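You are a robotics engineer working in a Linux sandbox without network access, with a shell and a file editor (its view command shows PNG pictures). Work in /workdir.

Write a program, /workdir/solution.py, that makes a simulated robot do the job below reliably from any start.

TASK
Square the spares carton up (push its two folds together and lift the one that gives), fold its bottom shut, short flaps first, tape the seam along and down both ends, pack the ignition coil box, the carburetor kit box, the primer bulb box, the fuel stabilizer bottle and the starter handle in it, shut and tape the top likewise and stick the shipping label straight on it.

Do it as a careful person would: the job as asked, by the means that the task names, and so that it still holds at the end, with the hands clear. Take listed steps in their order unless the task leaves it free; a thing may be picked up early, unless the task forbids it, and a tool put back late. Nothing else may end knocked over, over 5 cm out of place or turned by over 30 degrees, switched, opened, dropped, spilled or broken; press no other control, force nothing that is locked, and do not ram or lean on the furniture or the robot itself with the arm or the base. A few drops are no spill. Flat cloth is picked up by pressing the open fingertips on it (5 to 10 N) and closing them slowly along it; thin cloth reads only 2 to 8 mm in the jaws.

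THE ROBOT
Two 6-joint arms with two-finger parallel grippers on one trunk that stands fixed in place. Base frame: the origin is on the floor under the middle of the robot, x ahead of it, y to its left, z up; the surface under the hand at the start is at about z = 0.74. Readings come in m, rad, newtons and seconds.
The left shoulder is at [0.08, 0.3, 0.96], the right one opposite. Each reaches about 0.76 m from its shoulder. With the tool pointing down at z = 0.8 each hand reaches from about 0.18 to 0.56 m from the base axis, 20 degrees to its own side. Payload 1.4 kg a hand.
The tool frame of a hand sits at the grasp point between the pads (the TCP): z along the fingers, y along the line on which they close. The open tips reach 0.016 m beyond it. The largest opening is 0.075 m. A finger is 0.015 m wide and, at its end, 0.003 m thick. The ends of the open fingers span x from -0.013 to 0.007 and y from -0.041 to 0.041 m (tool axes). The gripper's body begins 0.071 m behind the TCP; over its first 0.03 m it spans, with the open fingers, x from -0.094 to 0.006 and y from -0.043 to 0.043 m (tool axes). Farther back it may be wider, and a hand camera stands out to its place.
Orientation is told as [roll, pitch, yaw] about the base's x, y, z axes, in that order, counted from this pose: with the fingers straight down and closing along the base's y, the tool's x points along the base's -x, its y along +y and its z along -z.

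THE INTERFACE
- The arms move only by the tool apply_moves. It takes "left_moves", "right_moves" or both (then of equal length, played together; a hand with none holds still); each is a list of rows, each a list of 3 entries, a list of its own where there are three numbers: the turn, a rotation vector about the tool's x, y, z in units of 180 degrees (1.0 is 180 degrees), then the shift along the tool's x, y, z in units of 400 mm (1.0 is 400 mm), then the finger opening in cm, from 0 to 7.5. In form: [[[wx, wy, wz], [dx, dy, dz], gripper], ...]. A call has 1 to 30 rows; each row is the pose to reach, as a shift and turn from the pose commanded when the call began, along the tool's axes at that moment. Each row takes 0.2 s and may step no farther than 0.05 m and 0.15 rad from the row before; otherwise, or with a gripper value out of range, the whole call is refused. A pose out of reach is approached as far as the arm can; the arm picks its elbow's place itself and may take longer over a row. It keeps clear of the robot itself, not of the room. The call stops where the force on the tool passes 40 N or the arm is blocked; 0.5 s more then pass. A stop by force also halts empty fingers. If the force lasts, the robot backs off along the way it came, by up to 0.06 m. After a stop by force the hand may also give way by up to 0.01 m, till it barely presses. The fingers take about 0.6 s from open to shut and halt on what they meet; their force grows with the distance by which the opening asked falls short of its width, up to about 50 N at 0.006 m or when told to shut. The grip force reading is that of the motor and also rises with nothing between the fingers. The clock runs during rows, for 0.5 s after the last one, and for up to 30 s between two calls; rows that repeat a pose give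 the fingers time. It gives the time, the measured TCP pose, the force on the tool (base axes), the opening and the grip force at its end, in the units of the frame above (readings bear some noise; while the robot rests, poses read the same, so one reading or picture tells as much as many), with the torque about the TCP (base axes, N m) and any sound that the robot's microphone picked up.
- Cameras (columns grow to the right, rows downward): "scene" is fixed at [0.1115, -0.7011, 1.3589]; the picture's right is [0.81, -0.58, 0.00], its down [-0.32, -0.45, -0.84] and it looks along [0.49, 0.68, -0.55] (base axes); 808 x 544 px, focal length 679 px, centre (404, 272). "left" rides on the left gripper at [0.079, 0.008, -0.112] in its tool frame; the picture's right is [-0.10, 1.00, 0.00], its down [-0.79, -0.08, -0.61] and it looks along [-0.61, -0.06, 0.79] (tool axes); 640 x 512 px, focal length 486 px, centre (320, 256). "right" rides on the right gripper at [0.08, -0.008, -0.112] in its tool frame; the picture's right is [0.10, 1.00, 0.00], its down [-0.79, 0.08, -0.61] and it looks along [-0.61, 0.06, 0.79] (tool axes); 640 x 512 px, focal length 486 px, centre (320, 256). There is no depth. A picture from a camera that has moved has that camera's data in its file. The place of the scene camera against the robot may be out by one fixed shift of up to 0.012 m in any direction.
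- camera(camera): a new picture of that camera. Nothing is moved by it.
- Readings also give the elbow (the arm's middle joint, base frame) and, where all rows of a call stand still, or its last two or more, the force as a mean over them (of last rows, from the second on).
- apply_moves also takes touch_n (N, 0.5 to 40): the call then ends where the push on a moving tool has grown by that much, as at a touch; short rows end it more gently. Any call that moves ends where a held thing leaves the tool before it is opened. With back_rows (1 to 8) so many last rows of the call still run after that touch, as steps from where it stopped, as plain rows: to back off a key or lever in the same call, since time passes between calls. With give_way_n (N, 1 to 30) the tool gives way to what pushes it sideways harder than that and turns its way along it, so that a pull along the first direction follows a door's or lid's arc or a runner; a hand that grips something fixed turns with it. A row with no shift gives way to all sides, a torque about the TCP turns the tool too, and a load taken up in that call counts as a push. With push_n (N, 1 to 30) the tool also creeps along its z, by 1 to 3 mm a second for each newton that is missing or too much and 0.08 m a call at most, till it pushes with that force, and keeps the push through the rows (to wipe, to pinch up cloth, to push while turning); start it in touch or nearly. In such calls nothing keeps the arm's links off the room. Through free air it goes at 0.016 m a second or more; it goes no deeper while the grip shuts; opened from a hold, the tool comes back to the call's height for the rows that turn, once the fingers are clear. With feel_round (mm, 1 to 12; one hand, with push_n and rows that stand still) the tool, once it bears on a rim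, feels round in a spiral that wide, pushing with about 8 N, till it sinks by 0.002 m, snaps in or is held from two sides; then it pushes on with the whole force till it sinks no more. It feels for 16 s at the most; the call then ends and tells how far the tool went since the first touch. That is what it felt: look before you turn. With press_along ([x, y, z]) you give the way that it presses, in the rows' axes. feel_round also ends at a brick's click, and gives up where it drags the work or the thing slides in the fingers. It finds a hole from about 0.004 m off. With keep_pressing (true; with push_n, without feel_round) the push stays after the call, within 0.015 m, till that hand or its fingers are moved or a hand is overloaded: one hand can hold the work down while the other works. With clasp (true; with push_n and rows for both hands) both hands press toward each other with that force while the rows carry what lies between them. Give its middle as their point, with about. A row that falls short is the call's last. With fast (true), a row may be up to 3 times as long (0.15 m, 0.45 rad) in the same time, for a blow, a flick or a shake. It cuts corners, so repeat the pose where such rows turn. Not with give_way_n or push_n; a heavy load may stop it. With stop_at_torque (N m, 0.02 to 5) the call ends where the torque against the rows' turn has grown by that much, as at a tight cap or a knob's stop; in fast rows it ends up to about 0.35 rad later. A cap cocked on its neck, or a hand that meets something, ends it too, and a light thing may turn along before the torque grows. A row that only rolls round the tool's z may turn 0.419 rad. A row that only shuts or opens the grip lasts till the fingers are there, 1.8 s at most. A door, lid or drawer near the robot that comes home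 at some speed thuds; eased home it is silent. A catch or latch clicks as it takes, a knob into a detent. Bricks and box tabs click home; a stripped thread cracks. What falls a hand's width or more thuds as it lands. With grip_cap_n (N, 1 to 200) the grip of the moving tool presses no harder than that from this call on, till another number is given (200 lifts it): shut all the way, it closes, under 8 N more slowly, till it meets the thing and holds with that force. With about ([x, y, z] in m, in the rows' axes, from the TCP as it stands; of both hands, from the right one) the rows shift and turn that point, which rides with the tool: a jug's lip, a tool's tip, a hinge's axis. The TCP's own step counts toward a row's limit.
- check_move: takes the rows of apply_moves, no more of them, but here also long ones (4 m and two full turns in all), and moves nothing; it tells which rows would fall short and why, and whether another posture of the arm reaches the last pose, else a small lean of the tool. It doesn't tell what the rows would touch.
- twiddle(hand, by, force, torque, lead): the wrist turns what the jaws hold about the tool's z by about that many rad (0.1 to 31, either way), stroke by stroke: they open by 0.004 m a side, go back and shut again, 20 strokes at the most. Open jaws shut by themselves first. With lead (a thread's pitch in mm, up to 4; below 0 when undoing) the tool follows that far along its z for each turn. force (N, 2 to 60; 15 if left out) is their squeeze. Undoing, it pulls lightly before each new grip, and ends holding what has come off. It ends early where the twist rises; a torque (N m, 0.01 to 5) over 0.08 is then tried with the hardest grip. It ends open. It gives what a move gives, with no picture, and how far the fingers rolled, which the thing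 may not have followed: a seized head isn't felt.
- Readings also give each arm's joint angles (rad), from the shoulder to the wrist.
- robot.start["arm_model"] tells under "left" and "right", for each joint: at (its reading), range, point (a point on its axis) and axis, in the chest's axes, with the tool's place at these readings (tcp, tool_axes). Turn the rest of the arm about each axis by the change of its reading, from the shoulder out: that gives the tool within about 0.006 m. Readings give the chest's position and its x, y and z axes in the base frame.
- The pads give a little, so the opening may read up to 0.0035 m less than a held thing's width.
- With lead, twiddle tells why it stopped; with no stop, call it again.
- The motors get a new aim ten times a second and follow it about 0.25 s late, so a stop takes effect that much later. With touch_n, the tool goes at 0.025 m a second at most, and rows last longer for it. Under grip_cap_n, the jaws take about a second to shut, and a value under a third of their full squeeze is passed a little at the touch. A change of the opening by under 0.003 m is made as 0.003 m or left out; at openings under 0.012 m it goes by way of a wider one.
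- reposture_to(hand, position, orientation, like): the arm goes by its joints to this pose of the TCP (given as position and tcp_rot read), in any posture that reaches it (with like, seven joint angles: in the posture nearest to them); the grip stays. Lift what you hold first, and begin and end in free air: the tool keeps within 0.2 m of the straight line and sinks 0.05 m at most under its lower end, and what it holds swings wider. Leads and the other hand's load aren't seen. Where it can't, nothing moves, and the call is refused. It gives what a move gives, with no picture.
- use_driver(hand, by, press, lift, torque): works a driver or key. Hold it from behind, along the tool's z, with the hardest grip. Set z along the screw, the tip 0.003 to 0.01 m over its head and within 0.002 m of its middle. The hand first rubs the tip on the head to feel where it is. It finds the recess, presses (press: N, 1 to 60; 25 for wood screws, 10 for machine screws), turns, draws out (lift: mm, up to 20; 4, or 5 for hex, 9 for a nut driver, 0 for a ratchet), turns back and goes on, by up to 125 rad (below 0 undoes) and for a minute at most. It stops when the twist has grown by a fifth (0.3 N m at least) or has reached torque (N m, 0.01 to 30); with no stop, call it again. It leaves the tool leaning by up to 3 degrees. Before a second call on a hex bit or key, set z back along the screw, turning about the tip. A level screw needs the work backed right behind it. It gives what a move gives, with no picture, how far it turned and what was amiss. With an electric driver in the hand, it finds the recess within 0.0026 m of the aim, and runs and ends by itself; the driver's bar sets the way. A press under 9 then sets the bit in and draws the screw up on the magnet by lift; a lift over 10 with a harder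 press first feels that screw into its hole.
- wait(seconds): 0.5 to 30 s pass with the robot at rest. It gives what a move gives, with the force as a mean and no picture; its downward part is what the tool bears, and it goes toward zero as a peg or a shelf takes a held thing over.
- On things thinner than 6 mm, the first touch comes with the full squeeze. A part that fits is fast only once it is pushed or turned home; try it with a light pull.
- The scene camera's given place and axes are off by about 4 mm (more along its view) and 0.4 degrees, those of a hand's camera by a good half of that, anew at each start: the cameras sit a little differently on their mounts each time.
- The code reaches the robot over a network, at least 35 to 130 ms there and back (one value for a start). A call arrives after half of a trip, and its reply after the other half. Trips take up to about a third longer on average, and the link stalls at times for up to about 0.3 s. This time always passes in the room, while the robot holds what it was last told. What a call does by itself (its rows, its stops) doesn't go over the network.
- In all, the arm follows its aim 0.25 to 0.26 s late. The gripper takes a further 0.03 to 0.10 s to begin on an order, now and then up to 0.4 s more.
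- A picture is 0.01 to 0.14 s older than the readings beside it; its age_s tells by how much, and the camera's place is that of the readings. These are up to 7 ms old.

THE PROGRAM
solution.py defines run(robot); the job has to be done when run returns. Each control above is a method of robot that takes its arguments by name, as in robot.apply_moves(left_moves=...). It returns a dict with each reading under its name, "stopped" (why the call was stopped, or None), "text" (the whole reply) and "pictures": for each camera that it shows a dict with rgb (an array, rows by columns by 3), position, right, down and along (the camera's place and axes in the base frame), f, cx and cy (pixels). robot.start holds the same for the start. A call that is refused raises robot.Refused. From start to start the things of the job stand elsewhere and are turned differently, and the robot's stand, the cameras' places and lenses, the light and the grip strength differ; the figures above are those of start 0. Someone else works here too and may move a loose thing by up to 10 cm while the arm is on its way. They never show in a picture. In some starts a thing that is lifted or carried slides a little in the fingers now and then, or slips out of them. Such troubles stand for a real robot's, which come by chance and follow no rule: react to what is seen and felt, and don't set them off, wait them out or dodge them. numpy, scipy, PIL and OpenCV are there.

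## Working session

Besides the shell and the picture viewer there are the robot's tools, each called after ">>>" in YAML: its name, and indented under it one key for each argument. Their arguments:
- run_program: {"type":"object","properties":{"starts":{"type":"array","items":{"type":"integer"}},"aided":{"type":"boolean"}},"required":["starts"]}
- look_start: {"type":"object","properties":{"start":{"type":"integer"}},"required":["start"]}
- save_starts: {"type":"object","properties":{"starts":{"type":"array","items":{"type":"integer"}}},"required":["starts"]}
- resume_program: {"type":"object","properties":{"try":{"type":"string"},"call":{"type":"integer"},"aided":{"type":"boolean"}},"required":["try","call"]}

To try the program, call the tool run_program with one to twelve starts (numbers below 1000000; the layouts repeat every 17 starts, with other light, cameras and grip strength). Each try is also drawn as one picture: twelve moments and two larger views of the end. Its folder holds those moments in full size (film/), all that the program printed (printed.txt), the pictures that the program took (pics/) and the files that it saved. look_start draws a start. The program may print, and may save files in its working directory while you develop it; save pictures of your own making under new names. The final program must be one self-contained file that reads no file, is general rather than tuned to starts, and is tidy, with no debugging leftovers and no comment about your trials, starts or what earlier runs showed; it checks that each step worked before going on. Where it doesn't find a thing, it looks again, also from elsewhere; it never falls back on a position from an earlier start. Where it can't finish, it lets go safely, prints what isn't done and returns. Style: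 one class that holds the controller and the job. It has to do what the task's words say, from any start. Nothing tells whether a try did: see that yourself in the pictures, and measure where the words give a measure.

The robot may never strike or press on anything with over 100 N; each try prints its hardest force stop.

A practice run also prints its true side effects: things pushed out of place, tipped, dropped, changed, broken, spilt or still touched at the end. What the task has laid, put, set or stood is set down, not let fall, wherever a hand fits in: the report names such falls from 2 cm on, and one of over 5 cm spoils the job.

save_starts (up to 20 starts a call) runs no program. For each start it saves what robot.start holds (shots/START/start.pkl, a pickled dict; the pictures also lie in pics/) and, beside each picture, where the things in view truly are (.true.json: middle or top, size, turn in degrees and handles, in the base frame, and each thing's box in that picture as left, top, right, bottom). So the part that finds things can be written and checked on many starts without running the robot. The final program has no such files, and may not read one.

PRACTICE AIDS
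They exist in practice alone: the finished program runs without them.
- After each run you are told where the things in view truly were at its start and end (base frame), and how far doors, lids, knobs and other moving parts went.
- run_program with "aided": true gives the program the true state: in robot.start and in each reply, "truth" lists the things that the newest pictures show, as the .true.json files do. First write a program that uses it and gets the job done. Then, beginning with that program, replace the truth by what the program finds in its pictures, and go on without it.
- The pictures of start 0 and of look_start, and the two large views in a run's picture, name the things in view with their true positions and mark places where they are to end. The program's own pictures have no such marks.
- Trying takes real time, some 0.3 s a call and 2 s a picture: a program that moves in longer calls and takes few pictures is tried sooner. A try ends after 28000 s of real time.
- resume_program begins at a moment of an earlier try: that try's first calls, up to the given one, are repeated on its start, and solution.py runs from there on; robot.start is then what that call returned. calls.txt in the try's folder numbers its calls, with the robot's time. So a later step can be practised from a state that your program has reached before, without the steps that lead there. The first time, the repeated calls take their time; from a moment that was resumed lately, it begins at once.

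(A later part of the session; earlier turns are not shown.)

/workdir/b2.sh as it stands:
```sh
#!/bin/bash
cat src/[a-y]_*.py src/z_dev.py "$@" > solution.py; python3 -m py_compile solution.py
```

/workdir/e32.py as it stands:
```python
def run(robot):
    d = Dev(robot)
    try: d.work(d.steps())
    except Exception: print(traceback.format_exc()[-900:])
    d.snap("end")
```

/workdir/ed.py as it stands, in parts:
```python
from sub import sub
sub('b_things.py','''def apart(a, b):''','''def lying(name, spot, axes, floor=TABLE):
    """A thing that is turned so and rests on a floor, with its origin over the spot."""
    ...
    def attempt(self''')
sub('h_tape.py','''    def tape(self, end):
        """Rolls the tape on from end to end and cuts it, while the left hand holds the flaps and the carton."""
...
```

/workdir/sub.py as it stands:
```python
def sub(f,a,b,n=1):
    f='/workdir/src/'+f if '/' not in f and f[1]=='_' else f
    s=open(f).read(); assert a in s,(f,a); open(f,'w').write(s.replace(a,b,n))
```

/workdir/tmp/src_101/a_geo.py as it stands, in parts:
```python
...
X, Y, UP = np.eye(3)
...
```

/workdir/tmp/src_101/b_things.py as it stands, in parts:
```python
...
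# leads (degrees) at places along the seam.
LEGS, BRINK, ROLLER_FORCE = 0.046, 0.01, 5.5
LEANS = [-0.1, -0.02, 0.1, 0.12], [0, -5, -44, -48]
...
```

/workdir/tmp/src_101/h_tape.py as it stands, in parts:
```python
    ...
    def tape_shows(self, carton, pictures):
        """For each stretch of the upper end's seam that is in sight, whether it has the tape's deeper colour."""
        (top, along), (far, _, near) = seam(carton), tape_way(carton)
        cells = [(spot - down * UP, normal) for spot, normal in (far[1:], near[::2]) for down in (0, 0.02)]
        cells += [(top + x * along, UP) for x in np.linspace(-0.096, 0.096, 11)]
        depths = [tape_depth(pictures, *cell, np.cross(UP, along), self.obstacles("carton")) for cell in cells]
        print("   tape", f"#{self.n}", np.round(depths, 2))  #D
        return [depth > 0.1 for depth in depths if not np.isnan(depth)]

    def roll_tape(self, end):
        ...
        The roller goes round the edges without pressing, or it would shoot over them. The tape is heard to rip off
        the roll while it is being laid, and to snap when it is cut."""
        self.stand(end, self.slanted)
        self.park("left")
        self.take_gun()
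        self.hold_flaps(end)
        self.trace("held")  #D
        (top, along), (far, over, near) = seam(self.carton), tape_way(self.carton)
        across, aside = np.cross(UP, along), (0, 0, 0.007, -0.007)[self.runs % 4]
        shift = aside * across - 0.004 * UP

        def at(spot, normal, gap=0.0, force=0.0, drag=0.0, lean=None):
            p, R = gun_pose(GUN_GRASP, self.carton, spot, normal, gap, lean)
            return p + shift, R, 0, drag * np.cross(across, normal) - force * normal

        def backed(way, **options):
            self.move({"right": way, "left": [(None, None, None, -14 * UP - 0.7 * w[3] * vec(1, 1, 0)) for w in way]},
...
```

```bash
cd /workdir; cat > q2.py <<'E'
from sub import sub
sub('h_tape.py','for down in (0, 0.02)]','for down in (0.005, 0.022)]')
sub('h_tape.py','across, aside = np.cross(UP, along), (0, 0, 0.007, -0.007)[self.runs % 4]','across, aside = np.cross(UP, along), GUN_SAG + (0, 0, 0.006, -0.006)[self.runs % 4]')
sub('b_things.py','LEGS, BRINK, ROLLER_FORCE = 0.046, 0.01, 5.5','LEGS, BRINK, ROLLER_FORCE, GUN_SAG = 0.046, 0.01, 5.5, 0.007')
E
python3 q2.py; sed -n 1,100p src/b_things.py; for s in 90 95; do grep -A1 "Trouble" runs/101_start$s/log.txt | cut -c1-160; done
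```

```text
# ---------------------------------------------------------------- the things of the job

LENGTH, WIDTH, HEIGHT, CARD, FLAP = 0.21, 0.15, 0.096, 0.0035, 0.075
FLAT = vec((LENGTH + WIDTH) / 2 + CARD, HEIGHT / 2 + FLAP, 1)
BOTTOM, TOP = 0, 1
LONG, SHORT = (0, 2), (1, 3)
CREASE = (0.3, 0.23)
FURNITURE = [(vec(0.5, 0, TABLE - 0.05), np.eye(3), vec(0.6, 0.9, 0.05)),
             (vec(0.05, 0, 0.8), np.eye(3), vec(0.125, 0.445, 0.065)),
             (vec(0, 0, 1.3), np.eye(3), vec(0.05, 0.05, 0.5))]

# The tape gun as it lies on its side: x from the handle to the roller, z up from the table. The roller's middle is
# given as it sags when the gun is held by its handle.
ROLLER, ROLLER_RADIUS = vec(0.1425, -0.048, 0.024), 0.012
ROLL, HANDLE = vec(0.039, 0.008, 0.031), vec(-0.0875, -0.0185, 0.0285)
GUN_BOXES = [(HANDLE, np.eye(3), vec(0.066, 0.011, 0.017)), (ROLL, np.eye(3), vec(0.05, 0.05, 0.027)),
             (vec(0.115, -0.027, 0.028), about(UP, -40), vec(0.047, 0.017, 0.028))]
GUN_BALLS = np.array([(*(HANDLE + x * X), 0.018) for x in (-0.05, -0.02, 0.01, 0.04)]
                     + [(*(ROLL + 0.036 * level(a) + z * UP), 0.018) for a in range(0, 360, 45) for z in (-0.012, 0.012)]
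                     + [(*(ROLLER + vec(x, y, z)), 0.012) for x, y in ((0, 0), (-0.022, 0.016), (-0.045, 0.025))
                        for z in (-0.011, 0.007, 0.021)])
GUN_GRASP = vec(-0.04, -0.0185, 0.023), np.diag([1.0, -1.0, -1.0])

# How far the roller goes down the ends and how near to an edge, how hard it presses, and how the gun's nose
# leads (degrees) at places along the seam.
LEGS, BRINK, ROLLER_FORCE, GUN_SAG = 0.046, 0.01, 5.5, 0.007
LEANS = [-0.1, -0.02, 0.1, 0.12], [0, -5, -44, -48]


def make_spare(size, slot, stretch, width):
    size = vec(*size)
    balls = np.c_[CUBE[1::3] * (size - size[2]) / 2 + size[2] / 2 * UP, np.full(9, size[2] / 2 + 0.002)]
    return SimpleNamespace(size=size, slot=vec(*slot), stretch=stretch, width=width, squeeze=15, weight=0.7,
                           middle=size[2] / 2 * UP, balls=balls)


# The spares in the order of packing: the size (the jaws close along y), the place on the carton's floor (along,
# across, up), and the stretch of x and the width at which to grip. What is tall goes to the middle, so that the
# short flaps can be creased down into the carton.
SPARES = {"carburetor kit box": make_spare((0.075, 0.048, 0.024), (-0.045, -0.032, 0), (-0.024, 0.024), 0.048),
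          "fuel stabilizer bottle": make_spare((0.088, 0.044, 0.026), (0.046, -0.032, 0), (-0.026, 0.006), 0.044),
          "ignition coil box": make_spare((0.085, 0.052, 0.036), (0, 0.031, 0), (-0.02, 0.02), 0.052),
          "primer bulb box": make_spare((0.05, 0.04, 0.032), (0, -0.039, 0.026), (-0.008, 0.008), 0.04),
          "starter handle": make_spare((0.044, 0.078, 0.02), (0, 0.029, 0.036), (0.013, 0.013), 0.0245)}
WARES = SPARES | {"tape gun": SimpleNamespace(width=0.023, squeeze=200, weight=4.5, middle=vec(0.022, -0.006, 0.028), balls=GUN_BALLS)}

# The label's feeder has its front toward -y, and the label juts out over it. A label that is held droops by so many degrees.
LABEL, LABEL_END = vec(0.076, 0.114, 0), vec(0, -0.083, 0.075)
PEEL, CORNER_PEEL = vec(0, -0.072, 0.054), vec(0, -0.025, 0.075)
LAYING = (45, 0.03), (5,), (5, 0.03, 0.04)
FEEDER_EDGE, LABEL_ASIDE, DROOP = vec(0, -0.06, 0.074), 0.028, 14
LABEL_BOX = (LABEL_END + LABEL[1] / 2 * Y, np.eye(3), LABEL / 2 + 0.0002 * UP)
SHAPES = {name: [(spare.size[2] / 2 * UP, np.eye(3), spare.size / 2)] for name, spare in SPARES.items()}
SHAPES["starter handle"] = [(vec(-0.012, 0, 0.01), np.eye(3), vec(0.01, 0.039, 0.01)),
                            (vec(0.01, 0, 0.01), np.eye(3), vec(0.012, 0.0105, 0.008))]
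SHAPES["tape gun"] = GUN_BOXES
SHAPES["label feeder"] = [(0.0375 * UP, np.eye(3), vec(0.06, 0.059, 0.0375)), LABEL_BOX]
SHAPES["label"] = [LABEL_BOX]
SHAPES["leaflet"] = [(vec(0, -0.048, 0.133), about(X, 70), vec(0.21, 0.141, 0.003)),
                     (vec(0, 0.03, 0.09), np.eye(3), vec(0.15, 0.065, 0.09))]
SHAPES["unknown"] = [(vec(0.3, 0, 0.8), np.eye(3), vec(0.8, 0.9, 0.05)), (vec(0.7, 0, 0.8), np.eye(3), vec(0.36, 0.9, 0.2))]


def disc(centre, radius, half_height):
    return [(centre, about(UP, a), vec(radius * cos(11), radius * sin(15), half_height)) for a in range(0, 180, 30)]


# What the things look like: their parts, each with its colours. The first colour tells the thing from the others.
LOOKS = {name: [([(*SHAPES[name][0][:2], SHAPES[name][0][2] - 0.0006)], key + " grey white")]
         for name, key in zip(SPARES, ("green", "red", "blue", "orange card", "dark"))}
LOOKS["fuel stabilizer bottle"] = [([(vec(-0.01, 0, 0.013), np.eye(3), vec(0.0335, 0.0215, 0.0105)),
                                     (vec(0.0335, 0, 0.013), np.eye(3), vec(0.0095, 0.0087, 0.008))], "red grey white"),
                                   ([(vec(-0.01, 0, 0.025), np.eye(3), vec(0.0245, 0.0137, 0.001))], "white")]
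LOOKS["starter handle"] = [([(vec(-0.012, 0, 0.0115), np.eye(3), vec(0.0085, 0.0365, 0.005))]
                            + [(vec(0.008, s * 0.005, 0.011), about(UP, -s * 17), vec(0.012, 0.005, 0.005)) for s in (-1, 1)], "dark")]
LOOKS["leaflet"] = [(SHAPES["leaflet"][:1], "white card")]
LOOKS["label feeder"] = [([(vec(0, 0.003, 0.0365), np.eye(3), vec(0.0575, 0.053, 0.036)), LABEL_BOX], "dark grey white"),
                         ([LABEL_BOX], "white")]
LOOKS["tape gun"] = [([(HANDLE, np.eye(3), vec(0.065, 0.01, 0.015))], "red"), (disc(ROLL, 0.053, 0.024), "card red orange")]
LOOKS["label"] = [([LABEL_BOX], "white")]

# The ways in which things can rest on the table.
RESTS = dict.fromkeys(LOOKS, [np.eye(3)]) | dict.fromkeys(SPARES, [np.eye(3), about(X, -90), about(Y, -90)])
RESTS["tape gun"] = [np.eye(3), about(X, 180)]
ON_TABLE = ["tape gun", "label feeder", "leaflet", *list(SPARES)[::-1]]


def make_thing(origin, axes):
    return SimpleNamespace(origin=origin, axes=axes)


def make_carton(origin, axes, skew=90.0):
    """A carton: x along it, z to its top, the front wall at +y. Flaps: bottom and top of front, right, back, left."""
    return SimpleNamespace(origin=origin, axes=axes, skew=skew, flaps=np.zeros((2, 4)), taped=())


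def altered(thing, **changes):
    return SimpleNamespace(**{**vars(thing), **changes})
Trouble: the fuel stabilizer bottle wasn't where it had been
    at approach:1356 < take:1378 < transfer:1452 < bring:1607 < clear:1631 #102
--
Trouble: the carton has been moved
    at check_carton:1318 < reach:1052 < arrange:1647 < square_up:1752 < attempt:2357 #156
--
Trouble: the tape has a gap, or doesn't hold the flaps down
    at tape:2020 < attempt:2357 #393
Trouble: the fuel stabilizer bottle has slipped out of the left hand
    at check_holds:783 < play:831 < play:2455 < travel:1039 < put:1403 #115
--
Trouble: the starter handle has slipped out of the left hand
    at check_holds:783 < play:831 < play:2455 < move:858 < nudge:875 #139
--
Trouble: the carburetor kit box has slipped out of the left hand
    at check_holds:783 < play:831 < play:2455 < move:858 < nudge:875 #551
--
Trouble: stopped in row 15 (left hand): the arm was blocked (hand on something outside); the commanded pose is now the measured one
    at move:859 < carry:1799 < stand:1843 < shut_long:1977 < attempt:2357 #803
```

```bash
cd /workdir; cat src/g_job.py
```

```text
    # ------------------------------------------------------------ the carton

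    def plan_carry(self, start, goal):
        """How both hands clasp the carton by two walls and take it to the goal: their ways and the plan's worth.

        A carton that is tipped is clasped close to its weight's middle, so that it turns with the fingertips and doesn't swing."""
        spin = rotvec_of(goal.axes @ start.axes.T)
        count = 2 + int(np.degrees(norm(spin)) / 8)
        cartons = [standing(start, origin=start.origin + (goal.origin - start.origin) * f, axes=turn(spin * f) @ start.axes)
                   for f in np.linspace(0, 1, count)]
        cartons = [start] + [altered(c, origin=c.origin + 0.014 * UP) for c in cartons] + [goal]
        around, lean, flip, roll = np.array(list(product(range(0, 360, 6), (52, 58, 64, 70), (0, 180), (0, 18, -18)))).T
        turns, boxes = about(X, around) @ about(Y, -lean) @ about(Y, -90) @ about(UP, 90 + flip + roll), self.obstacles("carton")
        costs = abs(lean - 62) / 60 + abs(roll) / 50
        pivot = (0.005 * goal.axes[2] + 0.011 * UP * len(start.taped)) * (start.axes[2] @ goal.axes[2] < 0.5)

        def poses(normal, carton, gap, rows=slice(None)):
            R = carton.axes @ frame(UP, normal) @ turns[rows]
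            spot = pivot + normal * (np.abs(normal) @ vec(LENGTH, WIDTH, 0) / 2 + CARD + gap)
            return touching(carton.origin + carton.axes @ spot, carton.axes @ normal, R), R

        def stages_of(option, h):
            some = [(start, 0.025), (goal, 0.025)] + [(c, 0) for c in [start, goal] + cartons[1:-1:3] + cartons[-2:-1]]
            return [(*poses(option[h], c, gap), boxes, panels(c)) for c, gap in some], costs + 0.3 * abs(option[h][1])

        normals = [n for n in (X, -X, Y, -Y) if max(abs(c.axes[2] @ n) for c in (start, goal)) < 0.3
                   and (start.axes + goal.axes)[1] @ n > 0.3]
        found, worth = self.share([{h: SIDE[h] * normal for h in HANDS} for normal in normals], stages_of)
        if found is None:
            return SimpleNamespace(worth=worth, goal=goal)
        normal, picks = found[0]["left"], found[1]
        steps = [(start, 0.025, 0), (start, 0, 0)] + [(c, 0, 8 if normal[0] else 5.5) for c in cartons] + [(goal, 0, 0), (goal, 0.025, 0)]
        ways = {h: [(*poses(normal * SIDE[h], c, gap, k), 0, -squeeze * SIDE[h] * c.axes @ normal) for c, gap, squeeze in steps]
                for h, k in picks.items()}
        return SimpleNamespace(worth=worth, goal=goal, ways=ways)

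    def carry(self, plan):
        """Carries the carton and looks how it stands. One that is tipped may also have stayed as it was, or have rolled on."""
        print("   carry", plan.goal.origin[:2], round(heading(plan.goal.axes[:, 0])), plan.goal.axes[:, 2].round(), round(plan.worth, 2))  #D
        self.reach(plan.ways)
        self.maybe = [plan.goal]
        for rows, speed, hold in ((slice(1, 3), 0.05, 1), (slice(3, -3), 0.1, 0), (slice(-3, None), 0.05, 0)):
            self.move({h: way[rows] for h, way in plan.ways.items()}, speed=speed, hold=hold)
        spin = rotvec_of(plan.goal.axes @ self.carton.axes.T)
        rolled = [standing(plan.goal, origin=plan.goal.origin + run * unit(np.cross(spin, UP)), axes=turn(spin) @ plan.goal.axes)
                  for run in (0, 0.06, 0.11) if norm(spin[:2]) > 1]
        self.carton, self.maybe = plan.goal, [*rolled, self.carton]
        self.see_carton()

    @staticmethod
    def good_enough(plans, worth=0.35):
        """The first plan that is at ease, else the best."""
        seen = []
        for plan in plans:
            seen.append(plan)
            if plan.worth > worth:
                break
        return max(seen, key=lambda plan: plan.worth)

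    def stand(self, end, place):
        """Stands the carton at a work place with this end up: tips it as often as it takes, and turns it.

        Where it hasn't followed a turn, the next turn is wider."""
        def at(origin, bearing, tip=0):
            return standing(carton, origin=origin, axes=about(UP, wrap(bearing - now, 180)) @ carton.axes @ about(X, tip))

        lag = 0
        for _ in range(8):
            carton, bearing = self.carton, heading(place.axes[:, 0])
            rise, now = (2 * end - 1) * carton.axes[2, 2], heading(carton.axes[:, 0])
            if rise > 0.9 and abs(wrap(bearing - now, 180)) < 8 and norm((carton.origin - place.origin)[:2]) < 0.02:
                return
            tips = [tip for tip in (90, -90) if (2 * end - 1) * (carton.axes @ about(X, tip))[2, 2] > rise + 0.5]
            if tips:
                spots = [self.across.origin + vec(x, y, 0) for y, x in product((0, 0.035, -0.035), (0, -0.025, 0.025))]
                tips.sort(key=lambda tip: (at(spots[0], 90, tip).axes @ at(spots[0], 90).axes.T)[2, 0])
                tipped = self.good_enough(altered(self.plan_carry(at(spot, 90), at(spot, 90, tip)), spot=spot)
                                          for spot, tip in product(spots, tips))
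                there = abs(wrap(now - 90, 180)) < 5 and norm((carton.origin - tipped.spot)[:2]) < 0.012
                goals = [tipped.goal] + [at(tipped.spot, 90)] * (not there)
            else:
                goals = [at(place.origin, bearing + lag)] + [at(place.origin, now + wrap(bearing - now, 180) / 2)] * bool(
                    abs(wrap(bearing - now, 180)) > 20)
            plan = self.good_enough(self.plan_carry(carton, goal) for goal in goals)
            if plan.worth == -np.inf:
                raise RuntimeError("the carton can't be clasped")
            self.carry(plan)
            lag = np.clip(wrap(heading(plan.goal.axes[:, 0]) - heading(self.carton.axes[:, 0]), 180), -15, 15) * (abs(
                wrap(heading(self.carton.axes[:, 0]) - now, 180)) < 8)
        raise RuntimeError("the carton didn't come to stand as it should")

    # ------------------------------------------------------------ the flaps

    def plan_flap(self, h, carton, end, wall, stages, radius, side, aside, fence):
        """How a hand bears on a flap, from outside (side 1) or from inside (-1).

        A stage gives the flap's angle (None: at rest), the tips' gap from it and their distance from the hinge."""
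        turns, follow = np.concatenate([self.turns] * 2), np.repeat([0.0, 0.3], len(self.turns))
        rest, boxes = carton.flaps[end, wall], self.obstacles("carton") + fence
        head_on = np.abs(turns[:, :, 2] @ walls(carton)[2][wall])

        def poses(rows, angle, gap=0.0, out=radius):
            angle = rest if angle is None else angle
            inner = max(angle, 0) if side > 0 else angle
            hinge, edge, face = flap_frame(carton, end, wall, inner)
            R = turn(np.outer(follow[rows], np.radians(inner) * np.cross(face, edge))) @ turns[rows]
            point = hinge + FLAP * flap_frame(carton, end, wall, angle)[1] - (FLAP - out) * edge
            return touching(point + side * (CARD / 2 + gap) * face + aside * walls(carton)[1][wall % 2], side * face, R), R, side * face

        def at(angle, gap=0.0, out=radius, force=0.0):
            p, R, face = poses(slice(k, k + 1), angle, gap, out)
            return p[0], R[0], 0, -face * force

        k, worth = self.best(h, [(*poses(slice(None), *stage)[:2], boxes,
                                  panels(bent(carton, end, [wall], rest if stage[0] is None else stage[0]))) for stage in stages],
                             0.2 * (1 + side * turns[:, :, 2] @ flap_frame(carton, end, wall, side * 60)[2])
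                             + 8 * np.maximum(head_on - 0.45, 0) * (rest < 25))
        return SimpleNamespace(hand=h, end=end, wall=wall, side=side, radius=radius, at=at, worth=worth, fresh=abs(rest) < 15, angle=rest,
                               force=CREASE[wall % 2] / radius)

    def plan_flaps(self, end, flaps, stages, radii, side=1, asides=(0,)):
        """Each hand's work on the flap of its side. The arms keep to their sides of the carton's middle."""
        middle, along, inward, _ = walls(self.carton)
        near, far = sorted(flaps, key=lambda i: -middle[i][1])
        fence = [(self.carton.origin, frame(UP, inward[near]), vec(0.001, 0.4 if flaps == SHORT else 0.15, 0.6))]
        works = [max((self.plan_flap(h, self.carton, end, wall, stages, radius, side, aside, fence) for aside in asides),
                     key=lambda work: work.worth) for h, wall, radius in zip(HANDS, (near, far), radii)]
        print("   plans", [round(float(work.worth), 2) for work in works])  #D
        if min(work.worth for work in works) == -np.inf:
            raise RuntimeError("the flaps are out of reach")
        return works

    def sweep(self, works, goal):
        """Pushes flaps on step by step, each time with the force that the last step took; tells whether they got there."""
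        for step in range(16):
            ways, gains = {}, []
            for work in works:
                angles = work.angle + work.side * np.arange(-20, 50, 1.5)
                misses = np.array([p + R @ TIP for p, R, *_ in map(work.at, angles)]) - self.point(work.hand)
                now, miss = angles[np.argmin(norm(misses))], misses[np.argmin(norm(misses))]
                felt = self.felt(work.hand) @ work.at(now, force=1)[3]
                slid = miss @ unit(work.at(now, out=FLAP)[0] - work.at(now)[0])
                print("   sweep", work.hand, round(now), "off %.3f" % norm(miss), "f %.1f" % felt, self.felt(work.hand).round(1), "slid %.3f" % slid)  #D
                left, young = work.side * (goal - now), work.fresh and work.side * now < 40
                if work.fresh and (step == 3 and felt < 0.35 * work.force or norm(miss) > 0.016):
                    return False
                if left > 3:
                    force = np.clip(felt + 0.2 * work.force * young, 0.5 * work.force, 1.5 * work.force)
                    lead, out = min(14 if young else 22, left + 3), work.radius + np.clip(slid, -0.008, 0.008) * work.fresh
                    ways[work.hand] = [work.at(now + work.side * lead * f / 3, 0, out, force) for f in (1, 2, 3)]
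                    gains.append(work.side * (now - work.angle))
                work.angle = now
            if not ways or step > 1 and max(gains) < 2.5:
                break
            self.move(ways, speed=0.07, strict=False)
        return all(work.side * (goal - work.angle) < 12 for work in works)

    def let_spring(self, works, seconds):
        """Holds the flaps till their creases have set, lets them spring back and looks which of them have been bent."""
        self.trace("bent")  #D
        self.wait(seconds)
        self.move({work.hand: [work.at(work.angle * f) for f in np.linspace(0.95, 0.5, 5)] + [work.at(0.45 * work.angle, 0.015)]
                   for work in works}, speed=0.06)
        states = [self.carton]
        for work in works:
            states = [bent(state, work.end, [work.wall], 0.58 * work.angle) for state in states] + states
        self.carton, *self.maybe = states
        self.see_carton()

    def splay(self, end, flaps, angle):
        """Bends two opposite flaps out."""
        stages = [(None, 0.012), (None, 0.012, FLAP + 0.02), (-18,), (angle / 2,), (angle,)]
        works = self.plan_flaps(end, flaps, stages, (0.056, 0.056), -1, (0, 0.02, -0.02))
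        self.reach({work.hand: [work.at(*stages[1])] for work in works})
        self.move({work.hand: [work.at(*stages[0]), work.at(None)] for work in works}, speed=0.06)
        self.settle(*HANDS, within=0.003)
        self.sweep(works, angle)
        self.let_spring(works, 4)

    def fold(self, end, flaps):
        """Bends two opposite flaps in at once, so that each hand takes up the other's push; tells whether both came.

        Where one has been bent already, its hand pins the carton down by it while the other is bent."""
        radii = (0.058, 0.055) if flaps == LONG else (0.055, 0.055)
        works = self.plan_flaps(end, flaps, [(90,), (45,), (0,), (None, 0.004), (None, 0.02)], radii)
        self.reach({work.hand: [work.at(None, 0.02)] for work in works})
        self.move({work.hand: [work.at(None)] for work in works}, speed=0.05)
        self.settle(*HANDS, within=0.003)
        behind, ahead = sorted(works, key=lambda work: work.angle)
        if ahead.angle > max(behind.angle, 0) + 25:
            self.sweep([ahead], 90)
            self.nudge(ahead.hand, push=5 * walls(self.carton)[2][ahead.wall] - 15 * UP)
            done = self.sweep([behind], 90)
        else:
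            done = self.sweep(works, 90)
        self.let_spring(works, 4 if flaps == LONG and done else 0.5)
        return done and self.carton.flaps[end, flaps].min() > 25

    def crease(self, end):
        """Bends both short flaps on into the carton, so far that they spring back only till they lie level."""
        angle = 152 if end == BOTTOM else 145
        works = self.plan_flaps(end, SHORT, [(angle,), (90,), (None,), (None, 0.02)], (0.05, 0.05), asides=(0, 0.02, -0.02))
        self.reach({work.hand: [work.at(None, 0.02)] for work in works})
        self.move({work.hand: [work.at(None)] for work in works}, speed=0.06)
        done = self.sweep(works, 90) and self.sweep(works, angle)
        self.let_spring(works, 10)
        return done

    def shut_short(self, end):
        """Folds the short flaps in; where they stay up, the long ones are bent out of their way."""
        self.stand(end, self.across)
        if self.carton.flaps[end, SHORT].min() < 30 and not self.fold(end, SHORT):
            if self.carton.flaps[end, SHORT].max() < 25:
                self.stand(end, self.slanted)
                self.splay(end, LONG, -35)
            raise RuntimeError("the short flaps didn't go down")
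        if not self.crease(end):
            raise RuntimeError("the short flaps didn't go down far enough")

    def shut_long(self, end):
        self.stand(end, self.slanted)
        if not self.fold(end, LONG):
            if self.failures and self.carton.flaps[end, LONG].max() < 15:
                self.shut_short(end)
            raise RuntimeError("the long flaps didn't go down")
```

```bash
cd /workdir; cat p16.sh; time ./p16.sh 3 2>&1 | tail -5 | cut -c1-200; ./b2.sh e32.py; cp -r src tmp/src_103
```

```text
#!/bin/bash
a=(); b=(); i=0; for s in "$@"; do if ((i++ % 2)); then b+=($s); else a+=($s); fi; done
(python3 p16.py ${a[@]} > tmp/o1.txt 2>&1 &  python3 p16.py ${b[@]} > tmp/o2.txt 2>&1; wait); cat tmp/o1.txt tmp/o2.txt | sed 's/#1000000//g;s/  */ /g' | cut -c1-${W:-260}
3 t 905.5 cpu 36
real	0m37.312s
user	0m33.855s
sys	0m1.420s
```

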